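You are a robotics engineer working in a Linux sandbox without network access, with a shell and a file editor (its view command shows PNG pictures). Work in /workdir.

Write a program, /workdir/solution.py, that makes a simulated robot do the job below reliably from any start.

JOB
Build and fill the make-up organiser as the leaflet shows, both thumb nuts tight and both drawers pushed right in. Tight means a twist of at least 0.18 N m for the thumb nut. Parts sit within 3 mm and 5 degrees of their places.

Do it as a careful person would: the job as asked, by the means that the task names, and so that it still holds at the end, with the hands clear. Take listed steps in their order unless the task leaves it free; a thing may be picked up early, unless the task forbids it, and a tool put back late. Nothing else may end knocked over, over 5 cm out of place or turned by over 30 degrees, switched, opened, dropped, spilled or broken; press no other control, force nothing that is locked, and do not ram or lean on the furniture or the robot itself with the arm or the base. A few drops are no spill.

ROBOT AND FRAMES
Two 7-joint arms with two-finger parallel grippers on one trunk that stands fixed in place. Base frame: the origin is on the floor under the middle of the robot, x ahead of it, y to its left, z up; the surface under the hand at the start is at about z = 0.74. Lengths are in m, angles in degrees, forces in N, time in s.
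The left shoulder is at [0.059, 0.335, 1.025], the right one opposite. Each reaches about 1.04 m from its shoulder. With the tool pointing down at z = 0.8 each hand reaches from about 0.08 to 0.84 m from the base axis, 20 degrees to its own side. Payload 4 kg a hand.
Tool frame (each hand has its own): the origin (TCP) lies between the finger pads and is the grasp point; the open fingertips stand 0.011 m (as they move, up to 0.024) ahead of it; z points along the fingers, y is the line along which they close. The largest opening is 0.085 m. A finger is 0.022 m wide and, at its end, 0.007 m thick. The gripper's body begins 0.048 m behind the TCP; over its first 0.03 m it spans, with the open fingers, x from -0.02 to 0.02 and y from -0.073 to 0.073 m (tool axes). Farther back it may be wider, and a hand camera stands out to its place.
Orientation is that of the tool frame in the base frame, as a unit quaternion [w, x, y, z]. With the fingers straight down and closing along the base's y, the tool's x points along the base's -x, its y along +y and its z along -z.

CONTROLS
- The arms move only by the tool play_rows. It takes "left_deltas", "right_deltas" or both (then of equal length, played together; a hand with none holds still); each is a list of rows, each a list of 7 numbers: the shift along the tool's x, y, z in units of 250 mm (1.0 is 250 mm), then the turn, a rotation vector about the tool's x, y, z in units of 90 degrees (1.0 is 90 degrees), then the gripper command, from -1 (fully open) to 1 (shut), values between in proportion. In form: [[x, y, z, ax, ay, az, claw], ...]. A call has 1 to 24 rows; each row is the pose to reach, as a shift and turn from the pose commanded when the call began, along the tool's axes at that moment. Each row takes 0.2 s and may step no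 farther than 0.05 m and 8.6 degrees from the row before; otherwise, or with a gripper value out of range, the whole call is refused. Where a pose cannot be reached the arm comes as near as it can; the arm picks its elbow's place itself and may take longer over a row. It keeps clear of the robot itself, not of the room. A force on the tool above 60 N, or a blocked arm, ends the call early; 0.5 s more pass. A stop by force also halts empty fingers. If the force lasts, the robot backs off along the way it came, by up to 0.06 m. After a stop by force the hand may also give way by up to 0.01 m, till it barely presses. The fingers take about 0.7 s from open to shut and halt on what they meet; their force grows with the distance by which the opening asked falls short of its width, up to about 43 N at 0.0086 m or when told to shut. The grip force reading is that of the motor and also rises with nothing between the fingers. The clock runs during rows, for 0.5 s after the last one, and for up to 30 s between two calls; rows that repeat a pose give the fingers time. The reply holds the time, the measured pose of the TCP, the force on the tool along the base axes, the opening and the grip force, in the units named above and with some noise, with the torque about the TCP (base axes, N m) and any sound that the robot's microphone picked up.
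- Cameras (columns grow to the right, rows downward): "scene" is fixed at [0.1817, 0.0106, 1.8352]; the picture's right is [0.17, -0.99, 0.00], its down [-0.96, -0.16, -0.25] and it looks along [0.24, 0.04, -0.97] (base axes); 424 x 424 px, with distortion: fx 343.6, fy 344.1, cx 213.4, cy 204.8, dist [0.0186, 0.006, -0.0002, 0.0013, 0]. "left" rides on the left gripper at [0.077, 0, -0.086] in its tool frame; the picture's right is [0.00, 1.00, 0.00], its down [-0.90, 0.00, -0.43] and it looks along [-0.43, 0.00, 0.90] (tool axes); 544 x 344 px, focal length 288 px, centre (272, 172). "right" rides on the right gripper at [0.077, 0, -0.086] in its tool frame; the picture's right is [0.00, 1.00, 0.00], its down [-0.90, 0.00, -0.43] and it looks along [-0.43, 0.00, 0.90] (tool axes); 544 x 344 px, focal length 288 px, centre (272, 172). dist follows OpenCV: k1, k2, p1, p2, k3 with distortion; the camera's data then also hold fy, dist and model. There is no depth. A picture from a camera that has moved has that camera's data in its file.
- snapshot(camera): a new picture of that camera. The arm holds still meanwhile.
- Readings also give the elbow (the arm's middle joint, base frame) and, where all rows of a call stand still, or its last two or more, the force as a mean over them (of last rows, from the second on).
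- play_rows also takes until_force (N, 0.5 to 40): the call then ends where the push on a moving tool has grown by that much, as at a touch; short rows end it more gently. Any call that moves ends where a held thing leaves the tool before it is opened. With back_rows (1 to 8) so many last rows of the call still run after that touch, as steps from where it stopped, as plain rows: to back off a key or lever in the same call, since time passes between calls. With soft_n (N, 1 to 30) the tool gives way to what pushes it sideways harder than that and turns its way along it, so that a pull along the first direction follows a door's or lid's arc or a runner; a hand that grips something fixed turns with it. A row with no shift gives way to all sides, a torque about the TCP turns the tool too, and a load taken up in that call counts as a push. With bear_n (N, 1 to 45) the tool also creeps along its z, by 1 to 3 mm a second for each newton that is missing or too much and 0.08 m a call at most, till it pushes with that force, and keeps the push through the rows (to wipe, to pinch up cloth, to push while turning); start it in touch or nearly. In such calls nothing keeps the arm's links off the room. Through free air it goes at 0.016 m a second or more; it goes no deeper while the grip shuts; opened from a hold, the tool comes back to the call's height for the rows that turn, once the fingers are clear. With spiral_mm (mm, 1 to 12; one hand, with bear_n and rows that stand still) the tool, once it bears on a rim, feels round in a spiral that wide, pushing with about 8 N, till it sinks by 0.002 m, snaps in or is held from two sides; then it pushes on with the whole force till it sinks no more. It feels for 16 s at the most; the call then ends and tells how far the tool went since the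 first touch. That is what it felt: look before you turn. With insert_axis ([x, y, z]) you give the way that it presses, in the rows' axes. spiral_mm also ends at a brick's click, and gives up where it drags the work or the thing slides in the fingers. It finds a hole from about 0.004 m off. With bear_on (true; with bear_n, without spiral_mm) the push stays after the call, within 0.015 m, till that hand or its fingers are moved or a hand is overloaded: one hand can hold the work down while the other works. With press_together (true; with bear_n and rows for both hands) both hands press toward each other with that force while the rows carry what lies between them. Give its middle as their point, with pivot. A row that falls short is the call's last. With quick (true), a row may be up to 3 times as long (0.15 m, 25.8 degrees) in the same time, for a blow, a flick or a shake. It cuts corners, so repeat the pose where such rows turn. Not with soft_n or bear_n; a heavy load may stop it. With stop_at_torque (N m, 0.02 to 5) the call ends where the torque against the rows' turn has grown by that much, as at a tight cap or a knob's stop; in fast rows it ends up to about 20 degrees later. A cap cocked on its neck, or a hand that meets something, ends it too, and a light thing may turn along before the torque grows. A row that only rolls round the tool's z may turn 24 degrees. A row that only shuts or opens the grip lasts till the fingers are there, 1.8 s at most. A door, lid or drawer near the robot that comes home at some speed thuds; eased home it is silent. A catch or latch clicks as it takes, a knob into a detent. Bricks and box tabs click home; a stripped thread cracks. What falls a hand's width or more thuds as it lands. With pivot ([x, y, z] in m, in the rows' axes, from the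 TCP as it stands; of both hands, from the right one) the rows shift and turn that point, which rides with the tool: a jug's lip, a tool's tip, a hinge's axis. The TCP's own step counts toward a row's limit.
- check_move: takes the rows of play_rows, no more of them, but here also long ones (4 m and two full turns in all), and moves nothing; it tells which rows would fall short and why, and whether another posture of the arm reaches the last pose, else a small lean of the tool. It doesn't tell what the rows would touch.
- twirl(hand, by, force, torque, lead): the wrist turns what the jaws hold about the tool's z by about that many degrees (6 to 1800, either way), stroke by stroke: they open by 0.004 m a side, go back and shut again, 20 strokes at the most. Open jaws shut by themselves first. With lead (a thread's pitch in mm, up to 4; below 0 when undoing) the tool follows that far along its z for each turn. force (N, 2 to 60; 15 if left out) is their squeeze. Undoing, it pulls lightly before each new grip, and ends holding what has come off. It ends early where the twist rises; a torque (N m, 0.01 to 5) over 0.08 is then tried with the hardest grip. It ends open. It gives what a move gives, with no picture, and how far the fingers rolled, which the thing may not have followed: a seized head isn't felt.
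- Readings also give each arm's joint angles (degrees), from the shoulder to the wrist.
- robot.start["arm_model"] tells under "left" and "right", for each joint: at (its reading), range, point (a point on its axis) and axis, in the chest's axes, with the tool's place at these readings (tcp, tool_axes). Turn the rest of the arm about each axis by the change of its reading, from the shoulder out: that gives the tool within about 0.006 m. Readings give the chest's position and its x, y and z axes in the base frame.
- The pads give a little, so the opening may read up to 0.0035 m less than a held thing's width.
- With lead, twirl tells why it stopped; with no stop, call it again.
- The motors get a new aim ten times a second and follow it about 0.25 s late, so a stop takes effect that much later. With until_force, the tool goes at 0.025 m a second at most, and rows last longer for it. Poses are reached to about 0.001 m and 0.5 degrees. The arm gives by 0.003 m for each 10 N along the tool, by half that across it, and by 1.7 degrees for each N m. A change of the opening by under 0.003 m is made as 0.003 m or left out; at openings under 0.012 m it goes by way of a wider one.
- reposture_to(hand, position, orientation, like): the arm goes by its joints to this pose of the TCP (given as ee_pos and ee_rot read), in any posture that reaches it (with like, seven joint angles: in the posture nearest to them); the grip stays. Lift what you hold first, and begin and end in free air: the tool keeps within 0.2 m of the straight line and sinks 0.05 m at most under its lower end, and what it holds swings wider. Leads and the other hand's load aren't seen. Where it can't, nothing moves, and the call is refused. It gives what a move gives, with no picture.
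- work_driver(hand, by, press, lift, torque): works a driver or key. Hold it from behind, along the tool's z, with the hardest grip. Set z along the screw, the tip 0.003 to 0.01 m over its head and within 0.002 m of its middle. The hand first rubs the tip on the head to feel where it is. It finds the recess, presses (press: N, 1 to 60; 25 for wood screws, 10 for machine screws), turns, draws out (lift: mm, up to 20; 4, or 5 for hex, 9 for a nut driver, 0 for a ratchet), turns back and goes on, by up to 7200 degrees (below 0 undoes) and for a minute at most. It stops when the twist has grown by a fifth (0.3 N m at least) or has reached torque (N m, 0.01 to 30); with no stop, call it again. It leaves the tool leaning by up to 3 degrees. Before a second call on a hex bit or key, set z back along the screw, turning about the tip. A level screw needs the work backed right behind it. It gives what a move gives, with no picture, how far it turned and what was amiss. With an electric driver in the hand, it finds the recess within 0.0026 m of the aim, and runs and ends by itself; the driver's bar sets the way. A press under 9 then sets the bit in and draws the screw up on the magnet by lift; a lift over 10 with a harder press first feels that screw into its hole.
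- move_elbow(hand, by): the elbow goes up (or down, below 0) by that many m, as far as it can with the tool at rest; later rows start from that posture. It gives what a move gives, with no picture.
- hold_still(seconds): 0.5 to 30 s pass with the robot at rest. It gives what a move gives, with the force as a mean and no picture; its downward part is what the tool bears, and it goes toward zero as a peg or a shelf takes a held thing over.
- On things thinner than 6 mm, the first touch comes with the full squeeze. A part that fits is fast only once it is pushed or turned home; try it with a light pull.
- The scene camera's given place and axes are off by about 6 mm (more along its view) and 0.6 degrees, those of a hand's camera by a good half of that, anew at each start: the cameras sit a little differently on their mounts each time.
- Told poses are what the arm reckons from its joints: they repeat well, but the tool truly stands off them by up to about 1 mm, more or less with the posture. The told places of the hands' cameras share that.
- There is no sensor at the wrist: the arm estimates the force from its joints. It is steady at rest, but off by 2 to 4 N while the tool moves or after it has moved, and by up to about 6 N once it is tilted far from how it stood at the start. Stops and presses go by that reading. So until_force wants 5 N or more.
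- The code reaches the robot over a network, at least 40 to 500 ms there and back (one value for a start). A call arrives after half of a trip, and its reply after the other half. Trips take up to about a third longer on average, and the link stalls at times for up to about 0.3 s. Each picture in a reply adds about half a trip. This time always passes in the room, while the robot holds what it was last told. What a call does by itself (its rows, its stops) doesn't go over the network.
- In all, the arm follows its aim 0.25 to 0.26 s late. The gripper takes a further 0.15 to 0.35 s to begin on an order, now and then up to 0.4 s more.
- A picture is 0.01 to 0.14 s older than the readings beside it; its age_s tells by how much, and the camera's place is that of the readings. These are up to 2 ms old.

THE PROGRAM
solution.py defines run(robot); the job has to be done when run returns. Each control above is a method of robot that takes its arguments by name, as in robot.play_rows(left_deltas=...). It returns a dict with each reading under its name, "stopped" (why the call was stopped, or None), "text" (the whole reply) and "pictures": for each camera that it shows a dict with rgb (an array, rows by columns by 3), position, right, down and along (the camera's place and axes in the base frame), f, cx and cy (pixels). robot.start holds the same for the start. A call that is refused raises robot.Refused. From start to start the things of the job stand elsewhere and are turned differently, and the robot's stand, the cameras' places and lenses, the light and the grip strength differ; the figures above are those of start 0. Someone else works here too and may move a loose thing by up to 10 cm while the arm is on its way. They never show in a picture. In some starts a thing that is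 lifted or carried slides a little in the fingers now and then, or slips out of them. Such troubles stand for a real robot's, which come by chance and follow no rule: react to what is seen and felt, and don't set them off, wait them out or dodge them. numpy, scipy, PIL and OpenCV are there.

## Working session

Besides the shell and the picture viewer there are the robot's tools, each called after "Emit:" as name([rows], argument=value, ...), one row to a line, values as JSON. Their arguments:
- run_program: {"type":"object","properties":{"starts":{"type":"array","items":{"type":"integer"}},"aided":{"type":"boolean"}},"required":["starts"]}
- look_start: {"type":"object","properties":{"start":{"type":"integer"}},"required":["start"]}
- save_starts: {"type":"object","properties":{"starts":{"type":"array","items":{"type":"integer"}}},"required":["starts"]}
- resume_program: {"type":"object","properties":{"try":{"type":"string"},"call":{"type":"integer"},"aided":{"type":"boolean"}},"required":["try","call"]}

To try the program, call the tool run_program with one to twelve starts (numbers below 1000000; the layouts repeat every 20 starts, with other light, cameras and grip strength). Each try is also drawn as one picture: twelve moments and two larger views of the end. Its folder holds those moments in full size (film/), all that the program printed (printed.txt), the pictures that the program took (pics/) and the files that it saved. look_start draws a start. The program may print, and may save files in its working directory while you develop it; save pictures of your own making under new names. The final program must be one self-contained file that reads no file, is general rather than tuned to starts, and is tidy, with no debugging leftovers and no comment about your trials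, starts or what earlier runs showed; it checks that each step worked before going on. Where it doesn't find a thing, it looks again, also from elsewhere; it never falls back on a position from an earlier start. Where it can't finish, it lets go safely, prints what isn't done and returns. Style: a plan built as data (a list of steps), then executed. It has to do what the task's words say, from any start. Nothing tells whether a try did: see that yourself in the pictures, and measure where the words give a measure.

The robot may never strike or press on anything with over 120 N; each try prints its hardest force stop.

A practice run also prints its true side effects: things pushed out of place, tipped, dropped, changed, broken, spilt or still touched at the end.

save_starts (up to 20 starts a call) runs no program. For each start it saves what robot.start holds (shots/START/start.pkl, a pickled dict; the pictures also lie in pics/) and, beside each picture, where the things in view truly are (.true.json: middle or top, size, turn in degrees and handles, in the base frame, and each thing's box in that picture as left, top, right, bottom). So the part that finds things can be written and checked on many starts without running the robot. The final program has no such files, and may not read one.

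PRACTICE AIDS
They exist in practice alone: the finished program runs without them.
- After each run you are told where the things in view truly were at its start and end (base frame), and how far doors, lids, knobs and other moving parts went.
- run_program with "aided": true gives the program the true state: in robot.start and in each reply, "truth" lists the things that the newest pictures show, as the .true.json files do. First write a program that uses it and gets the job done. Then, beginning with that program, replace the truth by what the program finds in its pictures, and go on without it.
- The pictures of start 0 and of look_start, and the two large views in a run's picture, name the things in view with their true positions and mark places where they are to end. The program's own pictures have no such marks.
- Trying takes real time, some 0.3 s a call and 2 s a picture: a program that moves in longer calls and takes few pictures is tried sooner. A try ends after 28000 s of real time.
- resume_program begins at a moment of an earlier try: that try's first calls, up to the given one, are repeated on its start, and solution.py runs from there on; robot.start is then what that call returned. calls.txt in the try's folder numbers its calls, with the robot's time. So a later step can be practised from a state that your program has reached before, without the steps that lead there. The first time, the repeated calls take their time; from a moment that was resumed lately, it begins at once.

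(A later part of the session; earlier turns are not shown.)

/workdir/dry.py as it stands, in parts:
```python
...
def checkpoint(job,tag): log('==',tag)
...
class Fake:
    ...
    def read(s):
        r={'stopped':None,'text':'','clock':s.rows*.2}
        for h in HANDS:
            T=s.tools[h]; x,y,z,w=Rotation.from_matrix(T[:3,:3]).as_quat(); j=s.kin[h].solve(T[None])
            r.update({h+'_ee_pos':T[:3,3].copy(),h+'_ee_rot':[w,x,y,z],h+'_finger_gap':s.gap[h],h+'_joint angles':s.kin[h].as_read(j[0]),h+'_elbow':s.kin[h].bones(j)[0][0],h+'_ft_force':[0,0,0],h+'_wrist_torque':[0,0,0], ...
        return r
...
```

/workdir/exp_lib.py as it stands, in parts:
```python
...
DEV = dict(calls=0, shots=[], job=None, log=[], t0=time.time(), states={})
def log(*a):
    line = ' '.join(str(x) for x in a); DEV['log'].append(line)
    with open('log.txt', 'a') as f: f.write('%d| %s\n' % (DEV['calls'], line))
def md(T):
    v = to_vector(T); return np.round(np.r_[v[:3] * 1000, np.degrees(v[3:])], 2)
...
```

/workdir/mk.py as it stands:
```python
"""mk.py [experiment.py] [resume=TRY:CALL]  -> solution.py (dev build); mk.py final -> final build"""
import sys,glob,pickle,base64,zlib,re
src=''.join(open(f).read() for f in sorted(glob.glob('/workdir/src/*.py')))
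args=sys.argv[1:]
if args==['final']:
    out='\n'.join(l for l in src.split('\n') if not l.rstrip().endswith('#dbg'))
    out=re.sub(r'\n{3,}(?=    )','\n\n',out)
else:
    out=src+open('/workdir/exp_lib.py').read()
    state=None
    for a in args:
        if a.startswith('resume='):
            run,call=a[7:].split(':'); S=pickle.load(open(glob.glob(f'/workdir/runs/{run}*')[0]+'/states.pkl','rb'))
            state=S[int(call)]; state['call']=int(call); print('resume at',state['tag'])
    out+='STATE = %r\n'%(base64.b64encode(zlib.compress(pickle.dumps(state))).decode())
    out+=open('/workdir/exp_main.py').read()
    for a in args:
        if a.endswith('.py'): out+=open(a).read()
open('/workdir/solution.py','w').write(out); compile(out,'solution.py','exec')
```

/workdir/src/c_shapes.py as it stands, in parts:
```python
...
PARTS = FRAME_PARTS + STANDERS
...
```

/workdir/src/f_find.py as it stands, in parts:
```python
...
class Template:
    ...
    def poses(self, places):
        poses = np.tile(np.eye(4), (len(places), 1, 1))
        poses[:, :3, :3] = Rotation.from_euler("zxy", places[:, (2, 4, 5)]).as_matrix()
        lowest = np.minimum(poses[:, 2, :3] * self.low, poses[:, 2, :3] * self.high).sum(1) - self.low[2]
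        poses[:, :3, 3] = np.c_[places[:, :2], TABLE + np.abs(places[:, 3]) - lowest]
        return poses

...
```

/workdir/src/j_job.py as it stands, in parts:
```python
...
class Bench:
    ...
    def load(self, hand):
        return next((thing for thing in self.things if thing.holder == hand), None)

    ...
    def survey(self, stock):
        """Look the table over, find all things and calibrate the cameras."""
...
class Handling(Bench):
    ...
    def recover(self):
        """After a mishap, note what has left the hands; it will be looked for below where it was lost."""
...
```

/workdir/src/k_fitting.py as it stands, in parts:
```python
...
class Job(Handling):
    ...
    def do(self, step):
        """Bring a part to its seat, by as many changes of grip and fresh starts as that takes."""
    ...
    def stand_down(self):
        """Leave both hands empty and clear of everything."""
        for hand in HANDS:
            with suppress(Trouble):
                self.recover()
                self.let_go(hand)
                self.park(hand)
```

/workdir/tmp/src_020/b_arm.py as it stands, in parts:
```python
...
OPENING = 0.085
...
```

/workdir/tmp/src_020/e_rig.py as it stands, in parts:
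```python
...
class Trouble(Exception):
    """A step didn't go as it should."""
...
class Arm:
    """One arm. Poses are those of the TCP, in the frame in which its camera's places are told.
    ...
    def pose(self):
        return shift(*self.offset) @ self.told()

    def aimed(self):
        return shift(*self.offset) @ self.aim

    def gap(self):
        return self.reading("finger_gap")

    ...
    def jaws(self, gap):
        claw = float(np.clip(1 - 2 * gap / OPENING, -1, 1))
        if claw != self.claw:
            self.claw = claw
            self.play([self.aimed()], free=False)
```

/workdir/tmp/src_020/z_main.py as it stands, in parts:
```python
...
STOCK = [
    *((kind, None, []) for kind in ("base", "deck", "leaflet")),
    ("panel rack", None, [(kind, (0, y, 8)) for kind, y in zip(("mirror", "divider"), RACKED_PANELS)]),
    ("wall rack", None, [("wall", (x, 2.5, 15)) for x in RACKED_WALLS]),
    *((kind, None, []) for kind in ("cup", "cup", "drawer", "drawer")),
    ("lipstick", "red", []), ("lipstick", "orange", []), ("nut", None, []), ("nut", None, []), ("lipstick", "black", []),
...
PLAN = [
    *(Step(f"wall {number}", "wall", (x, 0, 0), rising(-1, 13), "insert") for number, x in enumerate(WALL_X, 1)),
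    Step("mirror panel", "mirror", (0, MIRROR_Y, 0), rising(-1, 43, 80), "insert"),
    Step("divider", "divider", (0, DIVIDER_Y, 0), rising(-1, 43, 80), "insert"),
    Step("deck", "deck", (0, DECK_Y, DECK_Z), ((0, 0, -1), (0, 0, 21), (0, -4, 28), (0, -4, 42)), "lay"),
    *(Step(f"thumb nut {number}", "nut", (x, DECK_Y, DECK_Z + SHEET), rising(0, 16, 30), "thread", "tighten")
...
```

```bash
cd /workdir && cat > x7.py <<'EOF'
# practice harness: opens the jaws during a carry on chosen starts
_play = Arm.play
def play(self, poses, free=True, **options):
    job = DEV['job']; thing = job.load(self.hand); rnd = DEV.get('rnd')
    if rnd and thing and free and not options and len(poses) > 1 and self.claw == 1 and thing not in DEV['dropped'] and len(DEV['dropped']) < 7:
        lifting = len(poses) < 4 and abs((poses[-1] - self.aimed())[2, 3] - 0.03) < 0.002
        if rnd.random() < (0.06 if lifting else CHANCE.get(thing.kind, 0.4) if len(poses) > 5 else 0):
            DEV['dropped'].append(thing); k = int(rnd.integers(max(len(poses) - 1, 1)))
            if k: _play(self, poses[:k], False)
            self.claw = max(-1.0, 1 - 2 * (self.gap() + 0.014) / OPENING)
            _play(self, np.concatenate([poses[k:k + 4], poses[k:k + 4][-1:]]), False)
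            log('!! DROP', thing.kind, md(self.pose() @ thing.pose)); self.jaws(0)
            raise Trouble('dropped on purpose')
    return _play(self, poses, free, **options)
Arm.play = play
def script(job):
    key = tuple(job.rig.readings['left_joint angles'])
    if any(np.abs(np.subtract(key, k)).max() < 0.5 for k in DROPPERS): DEV['rnd'] = np.random.default_rng(int(abs(key[0] * 10)) + SEED); DEV['dropped'] = []
    job.recover()
    if job.base is None: job.survey(STOCK)
    for step in PLAN:
        try:
            if step.name not in job.seated: job.do(step)
        except Trouble as e:
            log('!! FAILED', step.name, e); print(step.name, repr(e)); job.stand_down()
            if job.base in job.doubted or step.kind in ('deck',): return
            for t in job.doubted:
                if t.kind in PARTS: job.things.remove(t)
            job.doubted.clear(); job.planner.ignored = []
    checkpoint(job, 'end'); job.stand_down()
EOF
cat > mkdrop.py <<'EOF'
import sys,pickle,os
seed=int(sys.argv[1]); K=[list(pickle.load(open(f'shots/{n}/start.pkl','rb'))['left_joint angles']) for n in sys.argv[2:]]
open('tmp/xd.py','w').write(f'SEED={seed}\nDROPPERS={K}\nCHANCE={os.environ.get("CH",dict(wall=.25))}\n'+open('x7.py').read()); os.system('python mk.py tmp/xd.py')
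EOF
python mkdrop.py 1 8 9 10 11 13
```

```text
(no output)
```

Emit:
run_program(starts=[2,14,3,4,8,9,10,11,13])

```text
start 2: the program ran to its end; ended at 1331 s after 652 calls; force stops 0; side effects: none; picture: runs/021_start2/film.png
truly, at the start (base frame, m): organiser base middle [0.532, 0.052, 0.777], turned -90.0 degrees; stepped wall panel middle [0.631, 0.476, 0.789], turned -81.0 degrees; stepped wall panel middle [0.637, 0.435, 0.789], turned -81.0 degrees; stepped wall panel middle [0.644, 0.393, 0.789], turned -81.0 degrees; stepped wall panel middle [0.65, 0.352, 0.789], turned -81.0 degrees; slotted divider middle [0.5, -0.153, 0.785], turned -180.0 degrees; mirror panel middle [0.5, -0.197, 0.837], turned -180.0 degrees; deck board middle [0.335, 0.126, 0.753], turned -89.0 degrees; small drawer middle [0.496, 0.343, 0.759], turned -49.0 degrees; brush cup middle [0.702, -0.27, 0.789], turned -32.0 degrees; small drawer middle [0.357, 0.433, 0.759], turned 150.0 degrees; brush cup middle [0.514, -0.288, 0.789], turned -27.0 degrees; lipstick middle [0.367, -0.343, 0.781], turned -64.0 degrees; lipstick middle [0.41, -0.241, 0.781], turned -86.0 degrees; lipstick middle [0.489, -0.359, 0.781], turned -86.0 degrees; thumb nut middle [0.343, -0.238, 0.746], turned -25.0 degrees
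truly, at the end (base frame, m): organiser base middle [0.532, 0.052, 0.777], turned -90.0 degrees; stepped wall panel middle [0.534, 0.181, 0.79], turned -90.0 degrees; stepped wall panel middle [0.533, 0.095, 0.79], turned -90.0 degrees; stepped wall panel middle [0.533, 0.009, 0.79], turned -90.0 degrees; stepped wall panel middle [0.532, -0.077, 0.79], turned -90.0 degrees; slotted divider middle [0.54, 0.052, 0.794], turned 90.0 degrees; mirror panel middle [0.584, 0.052, 0.845], turned -90.0 degrees; deck board middle [0.501, 0.052, 0.799], turned -90.0 degrees; small drawer middle [0.502, 0.138, 0.775], turned -90.0 degrees; brush cup middle [0.562, -0.034, 0.805], turned -90.0 degrees; small drawer middle [0.501, -0.034, 0.775], turned -90.0 degrees; brush cup middle [0.562, 0.137, 0.805], turned -90.0 degrees; lipstick middle [0.501, 0.079, 0.789], turned -1.0 degrees; lipstick middle [0.501, 0.052, 0.789], turned -90.0 degrees; lipstick middle [0.501, 0.025, 0.789], turned 0.0 degrees; thumb nut middle [0.5, -0.1, 0.808], turned -87.0 degrees

start 14: the program ran to its end; ended at 3252 s after 1451 calls; force stops 0; side effects: none; picture: runs/021_start14/film.png
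truly, at the start (base frame, m): organiser base middle [0.582, 0.089, 0.777], turned -89.0 degrees; stepped wall panel middle [0.642, 0.489, 0.789], turned -106.0 degrees; stepped wall panel middle [0.63, 0.448, 0.789], turned -106.0 degrees; stepped wall panel middle [0.619, 0.408, 0.789], turned -106.0 degrees; stepped wall panel middle [0.607, 0.368, 0.789], turned -106.0 degrees; slotted divider middle [0.557, -0.14, 0.785], turned 176.0 degrees; mirror panel middle [0.554, -0.184, 0.837], turned 176.0 degrees; deck board middle [0.413, 0.083, 0.753], turned -87.0 degrees; small drawer middle [0.464, 0.391, 0.759], turned 22.0 degrees; brush cup middle [0.544, -0.349, 0.789], turned 72.0 degrees; small drawer middle [0.417, 0.523, 0.759], turned 46.0 degrees; brush cup middle [0.827, -0.123, 0.789], turned 19.0 degrees; lipstick middle [0.452, -0.261, 0.781], turned -113.0 degrees; lipstick middle [0.577, -0.254, 0.781], turned -118.0 degrees; lipstick middle [0.621, -0.354, 0.781], turned -83.0 degrees; thumb nut middle [0.623, -0.257, 0.746], turned 125.0 degrees
truly, at the end (base frame, m): organiser base middle [0.582, 0.089, 0.777], turned -89.0 degrees; stepped wall panel middle [0.582, 0.132, 0.79], turned -89.0 degrees; stepped wall panel middle [0.584, 0.046, 0.79], turned -89.0 degrees; stepped wall panel middle [0.585, -0.04, 0.79], turned -89.0 degrees; stepped wall panel middle [0.607, 0.368, 0.789], turned -106.0 degrees; slotted divider middle [0.59, 0.089, 0.793], turned 91.0 degrees; mirror panel middle [0.634, 0.09, 0.845], turned -89.0 degrees; deck board middle [0.551, 0.089, 0.799], turned -89.0 degrees; small drawer middle [0.552, 0.002, 0.775], turned -89.0 degrees; brush cup middle [0.61, 0.176, 0.805], turned 91.0 degrees; small drawer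 middle [0.549, 0.174, 0.775], turned -89.0 degrees; brush cup middle [0.614, 0.005, 0.805], turned 91.0 degrees; lipstick middle [0.551, 0.116, 0.789], turned -89.0 degrees; lipstick middle [0.551, 0.089, 0.789], turned -89.0 degrees; lipstick middle [0.621, -0.354, 0.781], turned -83.0 degrees; thumb nut middle [0.547, 0.241, 0.808], turned 35.0 degrees
wall 1 Trouble('the lipstick is nowhere to be seen')
IndexError('list index out of range')

start 3: the program ran to its end; ended at 1366 s after 666 calls; force stops 0; side effects: none; picture: runs/021_start3/film.png
truly, at the start (base frame, m): organiser base middle [0.594, -0.019, 0.777], turned -104.0 degrees; stepped wall panel middle [0.591, 0.342, 0.789], turned -72.0 degrees; stepped wall panel middle [0.604, 0.302, 0.789], turned -72.0 degrees; stepped wall panel middle [0.617, 0.262, 0.789], turned -72.0 degrees; stepped wall panel middle [0.63, 0.222, 0.789], turned -72.0 degrees; slotted divider middle [0.57, -0.255, 0.785], turned -180.0 degrees; mirror panel middle [0.57, -0.299, 0.837], turned -180.0 degrees; deck board middle [0.381, -0.064, 0.753], turned -92.0 degrees; small drawer middle [0.462, 0.319, 0.759], turned -110.0 degrees; brush cup middle [0.402, -0.458, 0.789], turned -68.0 degrees; small drawer middle [0.574, 0.494, 0.759], turned -147.0 degrees; brush cup middle [0.616, -0.385, 0.789], turned -137.0 degrees; lipstick middle [0.422, -0.362, 0.781], turned -58.0 degrees; lipstick middle [0.538, -0.394, 0.781], turned -70.0 degrees; lipstick middle [0.489, -0.362, 0.781], turned -96.0 degrees; thumb nut middle [0.367, -0.324, 0.746], turned -106.0 degrees
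truly, at the end (base frame, m): organiser base middle [0.594, -0.019, 0.777], turned -104.0 degrees; stepped wall panel middle [0.627, 0.106, 0.79], turned -104.0 degrees; stepped wall panel middle [0.606, 0.022, 0.79], turned -104.0 degrees; stepped wall panel middle [0.585, -0.061, 0.79], turned -104.0 degrees; stepped wall panel middle [0.564, -0.144, 0.79], turned -104.0 degrees; slotted divider middle [0.602, -0.021, 0.794], turned 76.0 degrees; mirror panel middle [0.645, -0.032, 0.845], turned -104.0 degrees; deck board middle [0.564, -0.011, 0.799], turned -104.0 degrees; small drawer middle [0.543, -0.095, 0.775], turned -104.0 degrees; brush cup middle [0.602, -0.109, 0.805], turned -104.0 degrees; small drawer middle [0.585, 0.071, 0.775], turned -104.0 degrees; brush cup middle [0.645, 0.056, 0.805], turned -104.0 degrees; lipstick middle [0.571, 0.015, 0.789], turned -14.0 degrees; lipstick middle [0.564, -0.012, 0.789], turned -14.0 degrees; lipstick middle [0.558, -0.038, 0.789], turned -104.0 degrees; thumb nut middle [0.526, -0.159, 0.808], turned -115.0 degrees

start 4: the program ran to its end; ended at 1481 s after 640 calls; force stops 0; side effects: none; picture: runs/021_start4/film.png
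truly, at the start (base frame, m): organiser base middle [0.469, 0.204, 0.777], turned -83.0 degrees; stepped wall panel middle [0.562, 0.555, 0.789], turned -77.0 degrees; stepped wall panel middle [0.571, 0.514, 0.789], turned -77.0 degrees; stepped wall panel middle [0.58, 0.473, 0.789], turned -77.0 degrees; stepped wall panel middle [0.59, 0.432, 0.789], turned -77.0 degrees; slotted divider middle [0.436, -0.046, 0.785], turned -175.0 degrees; mirror panel middle [0.439, -0.09, 0.837], turned -175.0 degrees; deck board middle [0.298, 0.187, 0.753], turned -88.0 degrees; small drawer middle [0.319, 0.444, 0.759], turned -85.0 degrees; brush cup middle [0.454, -0.241, 0.789], turned -32.0 degrees; small drawer middle [0.337, 0.66, 0.759], turned 44.0 degrees; brush cup middle [0.576, -0.219, 0.789], turned -165.0 degrees; lipstick middle [0.231, -0.169, 0.781], turned -114.0 degrees; lipstick middle [0.376, -0.182, 0.781], turned -93.0 degrees; lipstick middle [0.329, -0.233, 0.781], turned -52.0 degrees; thumb nut middle [0.429, -0.149, 0.746], turned 4.0 degrees
truly, at the end (base frame, m): organiser base middle [0.469, 0.204, 0.777], turned -83.0 degrees; stepped wall panel middle [0.455, 0.332, 0.79], turned -83.0 degrees; stepped wall panel middle [0.465, 0.247, 0.79], turned -83.0 degrees; stepped wall panel middle [0.476, 0.161, 0.79], turned -83.0 degrees; stepped wall panel middle [0.486, 0.076, 0.79], turned -83.0 degrees; slotted divider middle [0.477, 0.205, 0.793], turned -83.0 degrees; mirror panel middle [0.521, 0.21, 0.845], turned -83.0 degrees; deck board middle [0.439, 0.201, 0.799], turned -83.0 degrees; small drawer middle [0.449, 0.115, 0.775], turned -83.0 degrees; brush cup middle [0.489, 0.292, 0.805], turned 97.0 degrees; small drawer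 middle [0.428, 0.285, 0.775], turned -83.0 degrees; brush cup middle [0.509, 0.122, 0.805], turned -83.0 degrees; lipstick middle [0.435, 0.227, 0.789], turned -83.0 degrees; lipstick middle [0.439, 0.201, 0.789], turned -83.0 degrees; lipstick middle [0.442, 0.174, 0.789], turned 7.0 degrees; thumb nut middle [0.42, 0.351, 0.808], turned 40.0 degrees

start 8: the program ran to its end; ended at 734 s after 366 calls; force stops 0; side effects: none; picture: runs/021_start8/film.png
truly, at the start (base frame, m): organiser base middle [0.597, 0.068, 0.777], turned -103.0 degrees; stepped wall panel middle [0.614, 0.44, 0.789], turned -102.0 degrees; stepped wall panel middle [0.605, 0.399, 0.789], turned -102.0 degrees; stepped wall panel middle [0.596, 0.358, 0.789], turned -102.0 degrees; stepped wall panel middle [0.587, 0.317, 0.789], turned -102.0 degrees; slotted divider middle [0.558, -0.189, 0.785], turned 179.0 degrees; mirror panel middle [0.557, -0.233, 0.837], turned 179.0 degrees; deck board middle [0.432, 0.019, 0.753], turned -91.0 degrees; small drawer middle [0.422, 0.268, 0.759], turned -125.0 degrees; brush cup middle [0.575, -0.341, 0.789], turned -66.0 degrees; small drawer middle [0.452, 0.448, 0.759], turned -159.0 degrees; brush cup middle [0.416, -0.341, 0.789], turned 177.0 degrees; lipstick middle [0.453, -0.414, 0.781], turned -87.0 degrees; lipstick middle [0.514, -0.286, 0.781], turned -100.0 degrees; lipstick middle [0.496, -0.328, 0.781], turned -101.0 degrees; thumb nut middle [0.435, -0.288, 0.746], turned 8.0 degrees
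truly, at the end (base frame, m): organiser base middle [0.597, 0.068, 0.777], turned -103.0 degrees; stepped wall panel middle [0.628, 0.193, 0.79], turned -104.0 degrees; stepped wall panel middle [0.609, 0.109, 0.79], turned -104.0 degrees; stepped wall panel middle [0.589, 0.025, 0.79], turned -104.0 degrees; stepped wall panel middle [0.569, -0.058, 0.79], turned -104.0 degrees; slotted divider middle [0.559, -0.262, 0.763], turned 170.0 degrees; mirror panel middle [0.648, 0.055, 0.845], turned -103.0 degrees; deck board middle [0.432, 0.019, 0.753], turned -91.0 degrees; small drawer middle [0.422, 0.268, 0.759], turned -125.0 degrees; brush cup middle [0.575, -0.344, 0.789], turned -66.0 degrees; small drawer middle [0.452, 0.448, 0.759], turned -159.0 degrees; brush cup middle [0.416, -0.341, 0.789], turned 177.0 degrees; lipstick middle [0.453, -0.414, 0.781], turned -87.0 degrees; lipstick middle [0.512, -0.301, 0.781], turned -99.0 degrees; lipstick middle [0.496, -0.328, 0.781], turned -101.0 degrees; thumb nut middle [0.497, -0.466, 0.746], turned -47.0 degrees
divider Trouble('there is no way to bring a divider to its place')
ValueError('<<run_path>.Thing object at 0x7f0cadd77f00> is not in list')

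start 9: the program ran to its end; ended at 2086 s after 954 calls; force stops 0; side effects: none; picture: runs/021_start9/film.png
truly, at the start (base frame, m): organiser base middle [0.514, 0.072, 0.777], turned -99.0 degrees; stepped wall panel middle [0.556, 0.425, 0.789], turned -83.0 degrees; stepped wall panel middle [0.562, 0.383, 0.789], turned -83.0 degrees; stepped wall panel middle [0.567, 0.342, 0.789], turned -83.0 degrees; stepped wall panel middle [0.573, 0.3, 0.789], turned -83.0 degrees; slotted divider middle [0.524, -0.152, 0.785], turned -179.0 degrees; mirror panel middle [0.525, -0.196, 0.837], turned -179.0 degrees; deck board middle [0.349, 0.09, 0.753], turned -87.0 degrees; small drawer middle [0.428, 0.401, 0.759], turned 113.0 degrees; brush cup middle [0.456, -0.468, 0.789], turned 26.0 degrees; small drawer middle [0.535, 0.518, 0.759], turned 78.0 degrees; brush cup middle [0.687, -0.276, 0.789], turned -29.0 degrees; lipstick middle [0.536, -0.373, 0.781], turned -95.0 degrees; lipstick middle [0.446, -0.254, 0.781], turned -100.0 degrees; lipstick middle [0.482, -0.31, 0.781], turned -85.0 degrees; thumb nut middle [0.313, -0.18, 0.746], turned 58.0 degrees
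truly, at the end (base frame, m): organiser base middle [0.514, 0.072, 0.777], turned -99.0 degrees; stepped wall panel middle [0.522, 0.115, 0.79], turned -98.0 degrees; stepped wall panel middle [0.509, 0.03, 0.79], turned -98.0 degrees; stepped wall panel middle [0.496, -0.056, 0.79], turned -99.0 degrees; slotted divider middle [0.522, 0.071, 0.793], turned 81.0 degrees; mirror panel middle [0.566, 0.064, 0.845], turned -99.0 degrees; deck board middle [0.483, 0.077, 0.799], turned -99.0 degrees; small drawer middle [0.471, -0.009, 0.775], turned -99.0 degrees; brush cup middle [0.558, 0.153, 0.805], turned 82.0 degrees; small drawer middle [0.497, 0.162, 0.775], turned -99.0 degrees; brush cup middle [0.531, -0.018, 0.805], turned 82.0 degrees; lipstick middle [0.487, 0.104, 0.789], turned -8.0 degrees; lipstick middle [0.484, 0.076, 0.789], turned -98.0 degrees; lipstick middle [0.479, 0.05, 0.789], turned 171.0 degrees; thumb nut middle [0.506, 0.227, 0.808], turned 99.0 degrees; thumb nut middle [0.46, -0.073, 0.808], turned 23.0 degrees
wall 1 Trouble('the left arm was stopped: stopped in row 2 (left hand): the held thing left the tool; the commanded pose is now the measured one')

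start 10: the program ran to its end; ended at 1972 s after 842 calls; force stops 0; side effects: none; picture: runs/021_start10/film.png
truly, at the start (base frame, m): organiser base middle [0.574, 0.106, 0.777], turned -93.0 degrees; stepped wall panel middle [0.621, 0.508, 0.789], turned -90.0 degrees; stepped wall panel middle [0.621, 0.466, 0.789], turned -90.0 degrees; stepped wall panel middle [0.621, 0.424, 0.789], turned -90.0 degrees; stepped wall panel middle [0.621, 0.382, 0.789], turned -90.0 degrees; slotted divider middle [0.545, -0.115, 0.785], turned -180.0 degrees; mirror panel middle [0.545, -0.159, 0.837], turned -180.0 degrees; deck board middle [0.397, 0.192, 0.753], turned -91.0 degrees; small drawer middle [0.496, 0.389, 0.759], turned -109.0 degrees; brush cup middle [0.423, -0.332, 0.789], turned 178.0 degrees; small drawer middle [0.61, 0.616, 0.759], turned -54.0 degrees; brush cup middle [0.566, -0.238, 0.789], turned 51.0 degrees; lipstick middle [0.509, -0.338, 0.781], turned -111.0 degrees; lipstick middle [0.369, -0.154, 0.781], turned -56.0 degrees; lipstick middle [0.572, -0.307, 0.781], turned -94.0 degrees; thumb nut middle [0.419, -0.229, 0.746], turned -75.0 degrees
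truly, at the end (base frame, m): organiser base middle [0.574, 0.106, 0.777], turned -93.0 degrees; stepped wall panel middle [0.583, 0.235, 0.79], turned -93.0 degrees; stepped wall panel middle [0.669, 0.272, 0.801], turned -111.0 degrees; stepped wall panel middle [0.621, 0.424, 0.789], turned -90.0 degrees; stepped wall panel middle [0.621, 0.382, 0.789], turned -90.0 degrees; slotted divider middle [0.545, -0.115, 0.785], turned -180.0 degrees; mirror panel middle [0.545, -0.159, 0.837], turned -180.0 degrees; deck board middle [0.397, 0.192, 0.753], turned -91.0 degrees; small drawer middle [0.496, 0.389, 0.759], turned -109.0 degrees; brush cup middle [0.423, -0.332, 0.789], turned 178.0 degrees; small drawer middle [0.61, 0.616, 0.759], turned -54.0 degrees; brush cup middle [0.566, -0.238, 0.789], turned 51.0 degrees; lipstick middle [0.509, -0.338, 0.781], turned -111.0 degrees; lipstick middle [0.369, -0.154, 0.781], turned -56.0 degrees; lipstick middle [0.572, -0.307, 0.781], turned -94.0 degrees; thumb nut middle [0.419, -0.229, 0.746], turned -75.0 degrees
wall 2 Trouble('the wall is nowhere to be seen')
ValueError('<<run_path>.Thing object at 0x7fa4bcb8f5c0> is not in list')

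start 11: the program ran to its end; ended at 2176 s after 950 calls; force stops 0; side effects: none; picture: runs/021_start11/film.png
truly, at the start (base frame, m): organiser base middle [0.474, 0.161, 0.777], turned -95.0 degrees; stepped wall panel middle [0.497, 0.524, 0.789], turned -92.0 degrees; stepped wall panel middle [0.495, 0.482, 0.789], turned -92.0 degrees; stepped wall panel middle [0.494, 0.44, 0.789], turned -92.0 degrees; stepped wall panel middle [0.492, 0.398, 0.789], turned -92.0 degrees; slotted divider middle [0.473, -0.075, 0.785], turned -177.0 degrees; mirror panel middle [0.476, -0.118, 0.837], turned -177.0 degrees; deck board middle [0.297, 0.176, 0.753], turned -89.0 degrees; small drawer middle [0.336, 0.439, 0.759], turned 179.0 degrees; brush cup middle [0.637, -0.299, 0.789], turned 127.0 degrees; small drawer middle [0.515, 0.65, 0.759], turned 158.0 degrees; brush cup middle [0.73, -0.173, 0.789], turned 164.0 degrees; lipstick middle [0.349, -0.268, 0.781], turned -72.0 degrees; lipstick middle [0.377, -0.183, 0.781], turned -85.0 degrees; lipstick middle [0.423, -0.305, 0.781], turned -77.0 degrees; thumb nut middle [0.275, -0.045, 0.746], turned 130.0 degrees
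truly, at the end (base frame, m): organiser base middle [0.473, 0.161, 0.777], turned -95.0 degrees; stepped wall panel middle [0.474, 0.306, 0.758], turned 85.0 degrees; stepped wall panel middle [0.511, 0.348, 0.763], turned 77.0 degrees; stepped wall panel middle [0.346, 0.539, 0.808], turned -157.0 degrees; stepped wall panel middle [0.466, 0.073, 0.758], turned -73.0 degrees; slotted divider middle [0.48, 0.161, 0.798], turned -95.0 degrees; mirror panel middle [0.42, 0.508, 0.769], turned -157.0 degrees; deck board middle [0.297, 0.176, 0.753], turned -89.0 degrees; small drawer middle [0.314, 0.422, 0.759], turned 177.0 degrees; brush cup middle [0.637, -0.299, 0.789], turned 127.0 degrees; small drawer middle [0.517, 0.654, 0.759], turned 155.0 degrees; brush cup middle [0.73, -0.173, 0.789], turned 164.0 degrees; lipstick middle [0.349, -0.268, 0.781], turned -72.0 degrees; lipstick middle [0.377, -0.183, 0.781], turned -85.0 degrees; lipstick middle [0.423, -0.305, 0.781], turned -77.0 degrees; thumb nut middle [0.306, -0.196, 0.746], turned 172.0 degrees
divider Trouble('the base is nowhere to be seen')

start 13: the program ran to its end; ended at 1526 s after 732 calls; force stops 0; side effects: none; picture: runs/021_start13/film.png
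truly, at the start (base frame, m): organiser base middle [0.517, 0.116, 0.777], turned -83.0 degrees; stepped wall panel middle [0.57, 0.494, 0.789], turned -58.0 degrees; stepped wall panel middle [0.593, 0.458, 0.789], turned -58.0 degrees; stepped wall panel middle [0.615, 0.423, 0.789], turned -58.0 degrees; stepped wall panel middle [0.638, 0.387, 0.789], turned -58.0 degrees; slotted divider middle [0.5, -0.103, 0.785], turned -180.0 degrees; mirror panel middle [0.5, -0.147, 0.837], turned -180.0 degrees; deck board middle [0.345, 0.131, 0.753], turned -93.0 degrees; small drawer middle [0.35, 0.422, 0.759], turned -9.0 degrees; brush cup middle [0.544, -0.263, 0.789], turned 126.0 degrees; small drawer middle [0.433, 0.615, 0.759], turned -120.0 degrees; brush cup middle [0.54, -0.394, 0.789], turned -93.0 degrees; lipstick middle [0.408, -0.338, 0.781], turned -73.0 degrees; lipstick middle [0.439, -0.212, 0.781], turned -101.0 degrees; lipstick middle [0.442, -0.297, 0.781], turned -62.0 degrees; thumb nut middle [0.321, -0.155, 0.746], turned 128.0 degrees
truly, at the end (base frame, m): organiser base middle [0.517, 0.116, 0.777], turned -83.0 degrees; stepped wall panel middle [0.502, 0.244, 0.79], turned -83.0 degrees; stepped wall panel middle [0.513, 0.159, 0.79], turned -83.0 degrees; stepped wall panel middle [0.523, 0.074, 0.79], turned -83.0 degrees; stepped wall panel middle [0.534, -0.012, 0.79], turned -83.0 degrees; slotted divider middle [0.525, 0.117, 0.793], turned 97.0 degrees; mirror panel middle [0.569, 0.122, 0.845], turned -83.0 degrees; deck board middle [0.486, 0.112, 0.799], turned -83.0 degrees; small drawer middle [0.497, 0.027, 0.775], turned -83.0 degrees; brush cup middle [0.557, 0.033, 0.805], turned 97.0 degrees; small drawer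 middle [0.476, 0.198, 0.775], turned -83.0 degrees; brush cup middle [0.537, 0.205, 0.805], turned -83.0 degrees; lipstick middle [0.483, 0.139, 0.789], turned 7.0 degrees; lipstick middle [0.486, 0.113, 0.789], turned -83.0 degrees; lipstick middle [0.489, 0.085, 0.789], turned 7.0 degrees; thumb nut middle [0.467, 0.263, 0.808], turned 150.0 degrees
```

```bash
cd /workdir && ls && wc -l src/*.py && cat ev.sh lg.sh
```

```text
__pycache__
dev_kin.py
devlib.py
dry.py
dump.py
ed.py
ev.sh
exp_lib.py
exp_main.py
lg.sh
mk.py
mkdrop.py
mont.py
mv.py
pics
rect.py
runs
shots
solution.py
src
start0
summ.py
t1.py
t10.py
t11.py
t12.py
t13.py
t14.py
t15.py
t16.py
t17.py
t18.py
t19.py
t2.py
t20.py
t21.py
t22.py
t23.py
t24.py
t25.py
t26.py
t27.py
t28.py
t29.py
t3.py
t30.py
t4.py
t5.py
t6.py
t7.py
t8.py
t9.py
tmp
vw.py
x1.py
x2.py
x3.py
x4.py
x5.py
x6.py
x7.py
    93 src/a_geom.py
    62 src/b_arm.py
   291 src/c_shapes.py
   262 src/d_fit.py
   164 src/e_rig.py
   265 src/f_find.py
   119 src/g_grips.py
   305 src/h_plan.py
   385 src/j_job.py
   402 src/k_fitting.py
    42 src/z_main.py
  2390 total
#!/bin/bash
# ev.sh RUN...: notable events
for r in "$@"; do for d in runs/$r*; do echo "#### $d $(grep -c spiral $d/log.txt) spirals; $(grep checkpoint $d/log.txt | tail -1)"; grep -E '!!|doubt|refind|still there|slide\?|short|thud|crack|sound|Error|left the|heard' $d/log.txt | sed -e 's/  */ /g' -e 's/\[ /[/g' | cut -c1-${W:-170} | head -${N:-14}; done; done
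#!/bin/bash
# lg.sh RUN [from-pattern]
cat runs/$1*/log.txt | sed -n "/${2:-.}/,\$p" | grep -v 'note play_rows .*force on the tool changed' | grep -v 'note move_elbow' | sed -e 's/  */ /g' -e 's/\[ /[/g' | cut -c1-${W:-230}
```

```bash
cd /workdir && cat src/a_geom.py src/b_arm.py
```

```text
from contextlib import suppress
from functools import lru_cache
from itertools import product
from typing import NamedTuple

import cv2
import numpy as np
from scipy.spatial.transform import Rotation

MM = 0.001
HANDS = ("left", "right")
TABLE = 0.74
UP = np.array([0.0, 0.0, 1.0])


# ---------------------------------------------------------------- geometry

def rot(axis, degrees):
    return Rotation.from_euler(axis, degrees, degrees=True).as_matrix()


def frame(position=(0, 0, 0), rotation=None):
    pose = np.eye(4)
    pose[:3, 3] = position
    if rotation is not None:
        pose[:3, :3] = rotation
    return pose


def shift(x=0.0, y=0.0, z=0.0):
    return frame((x, y, z))


def at(x, y, z):
    """A shift given in mm."""
    return shift(x * MM, y * MM, z * MM)


def turn(axis, degrees):
    return frame(rotation=rot(axis, degrees))


def flat(x, y, z, yaw):
    return frame((x, y, z), rot("z", yaw))


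def inv(pose):
    return np.linalg.inv(pose)


def apply(pose, points):
    return np.asarray(points) @ pose[:3, :3].T + pose[:3, 3]


def from_vector(vector):
    return frame(vector[:3], cv2.Rodrigues(np.array(vector[3:], float))[0])


def to_vector(pose):
    return np.r_[pose[:3, 3], Rotation.from_matrix(pose[:3, :3]).as_rotvec()]


def yaw_of(pose):
    return np.degrees(np.arctan2(pose[1, 0], pose[0, 0]))


def wrap(degrees, period=360.0):
    return (degrees + period / 2) % period - period / 2


def apart(a, b):
    """Distance (m) and angle (degrees) between two poses."""
    step = to_vector(inv(a) @ b)
    return np.linalg.norm(step[:3]), np.degrees(np.linalg.norm(step[3:]))


def unit(vector):
    return vector / (np.linalg.norm(vector, axis=-1, keepdims=True) + 1e-12)


def moved(poses, vectors):
    """Poses shifted along the base's axes."""
    poses = np.array(poses)
    poses[..., :3, 3] += vectors
    return poses


def between(start, end, pace=0.04):
    """Poses along the straight way to `end`, no farther apart than `pace` m and 7.5 degrees."""
    distance, angle = apart(start, end)
    count = max(1, int(np.ceil(max(distance / pace, angle / 7.5))))
    step = to_vector(inv(start) @ end)
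    return np.array([start @ from_vector(step * row / count) for row in range(1, count + 1)])


# ---------------------------------------------------------------- the arms

CAMERA_MOUNT = frame((0.077, 0.0, -0.086), rot("y", -25.5) @ rot("z", 90))
OPENING = 0.085


def euler(axes, *angles):
    return Rotation.from_euler(axes, np.stack(angles, -1), degrees=True).as_matrix()


class Kinematics:
    """An arm as shoulder, elbow and wrist, with the elbow up: enough to tell what it reaches, and how.

    Its joints are pan, lift, elbow, roll, bend and spin, in degrees. Poses and joints come in stacks.
    """

    LOW = np.array([-110, -40, 9, -110, 12, -163])
    HIGH = np.array([110, 110, 138, 110, 112, 163])

    def __init__(self, start, hand):
        model = start["arm_model"][hand]
        points = np.array(model["point"])
        self.sign = 1 if hand == "left" else -1
        self.shoulder = np.array(start["chest position"]) + [points[0, 0], points[0, 1], points[1, 2]]
        self.upper = np.linalg.norm(points[3] - points[1])
        self.fore = np.linalg.norm(points[5] - points[3])
        self.hand = np.linalg.norm(np.array(model["tcp"]) - points[5])

    def solve(self, poses):
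        x, y, z = (poses[:, :3, 3] - self.hand * poses[:, :3, 2] - self.shoulder).T
        cosine = (x * x + y * y + z * z - self.upper ** 2 - self.fore ** 2) / (2 * self.upper * self.fore)
        elbow = np.arccos(np.clip(cosine, -1, 1))
        lift = np.arctan2(np.hypot(x, y), z) - np.arctan2(np.sin(elbow), self.upper / self.fore + np.cos(elbow))
        pan, lift, elbow = np.degrees([np.arctan2(y, x), lift, elbow])
        wrist = euler("ZY", pan, lift + elbow).transpose(0, 2, 1) @ poses[:, :3, :3] * (-1, -1, 1)
        roll, bend, spin = np.degrees([np.arctan2(wrist[:, 1, 2], wrist[:, 0, 2]), np.arccos(np.clip(wrist[:, 2, 2], -1, 1)),
                                       np.arctan2(wrist[:, 2, 1], -wrist[:, 2, 0])])
        return np.stack([pan, lift, elbow, roll, bend, spin], 1)

    def room(self, joints):
        """How many degrees are left to the nearest joint's stop; those of a stretching elbow count half."""
        return np.minimum((joints - self.LOW) * (1, 1, 0.5, 1, 1, 1), self.HIGH - joints).min(1)

    def bones(self, joints):
        """The places of the elbow and the wrist."""
        pan, lift, elbow = joints.T[:3]
        middle = self.shoulder + self.upper * euler("ZY", pan, lift)[:, :, 2]
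        return middle, middle + self.fore * euler("ZY", pan, lift + elbow)[:, :, 2]

    def forward(self, joints):
        pan, lift, elbow, roll, bend, spin = joints.T
        poses = np.tile(np.eye(4), (len(joints), 1, 1))
        poses[:, :3, :3] = euler("ZY", pan, lift + elbow) @ euler("ZYZ", roll, bend, spin + 180)
        poses[:, :3, 3] = self.bones(joints)[1] + self.hand * poses[:, :3, 2]
        return poses

    def as_read(self, joints):
        """One set of joints as the arm's seven readings."""
        pan, lift, elbow, roll, bend, spin = joints
        return [float(angle) for angle in (-self.sign * pan, lift, 0, elbow, self.sign * roll, bend, self.sign * spin)]
```

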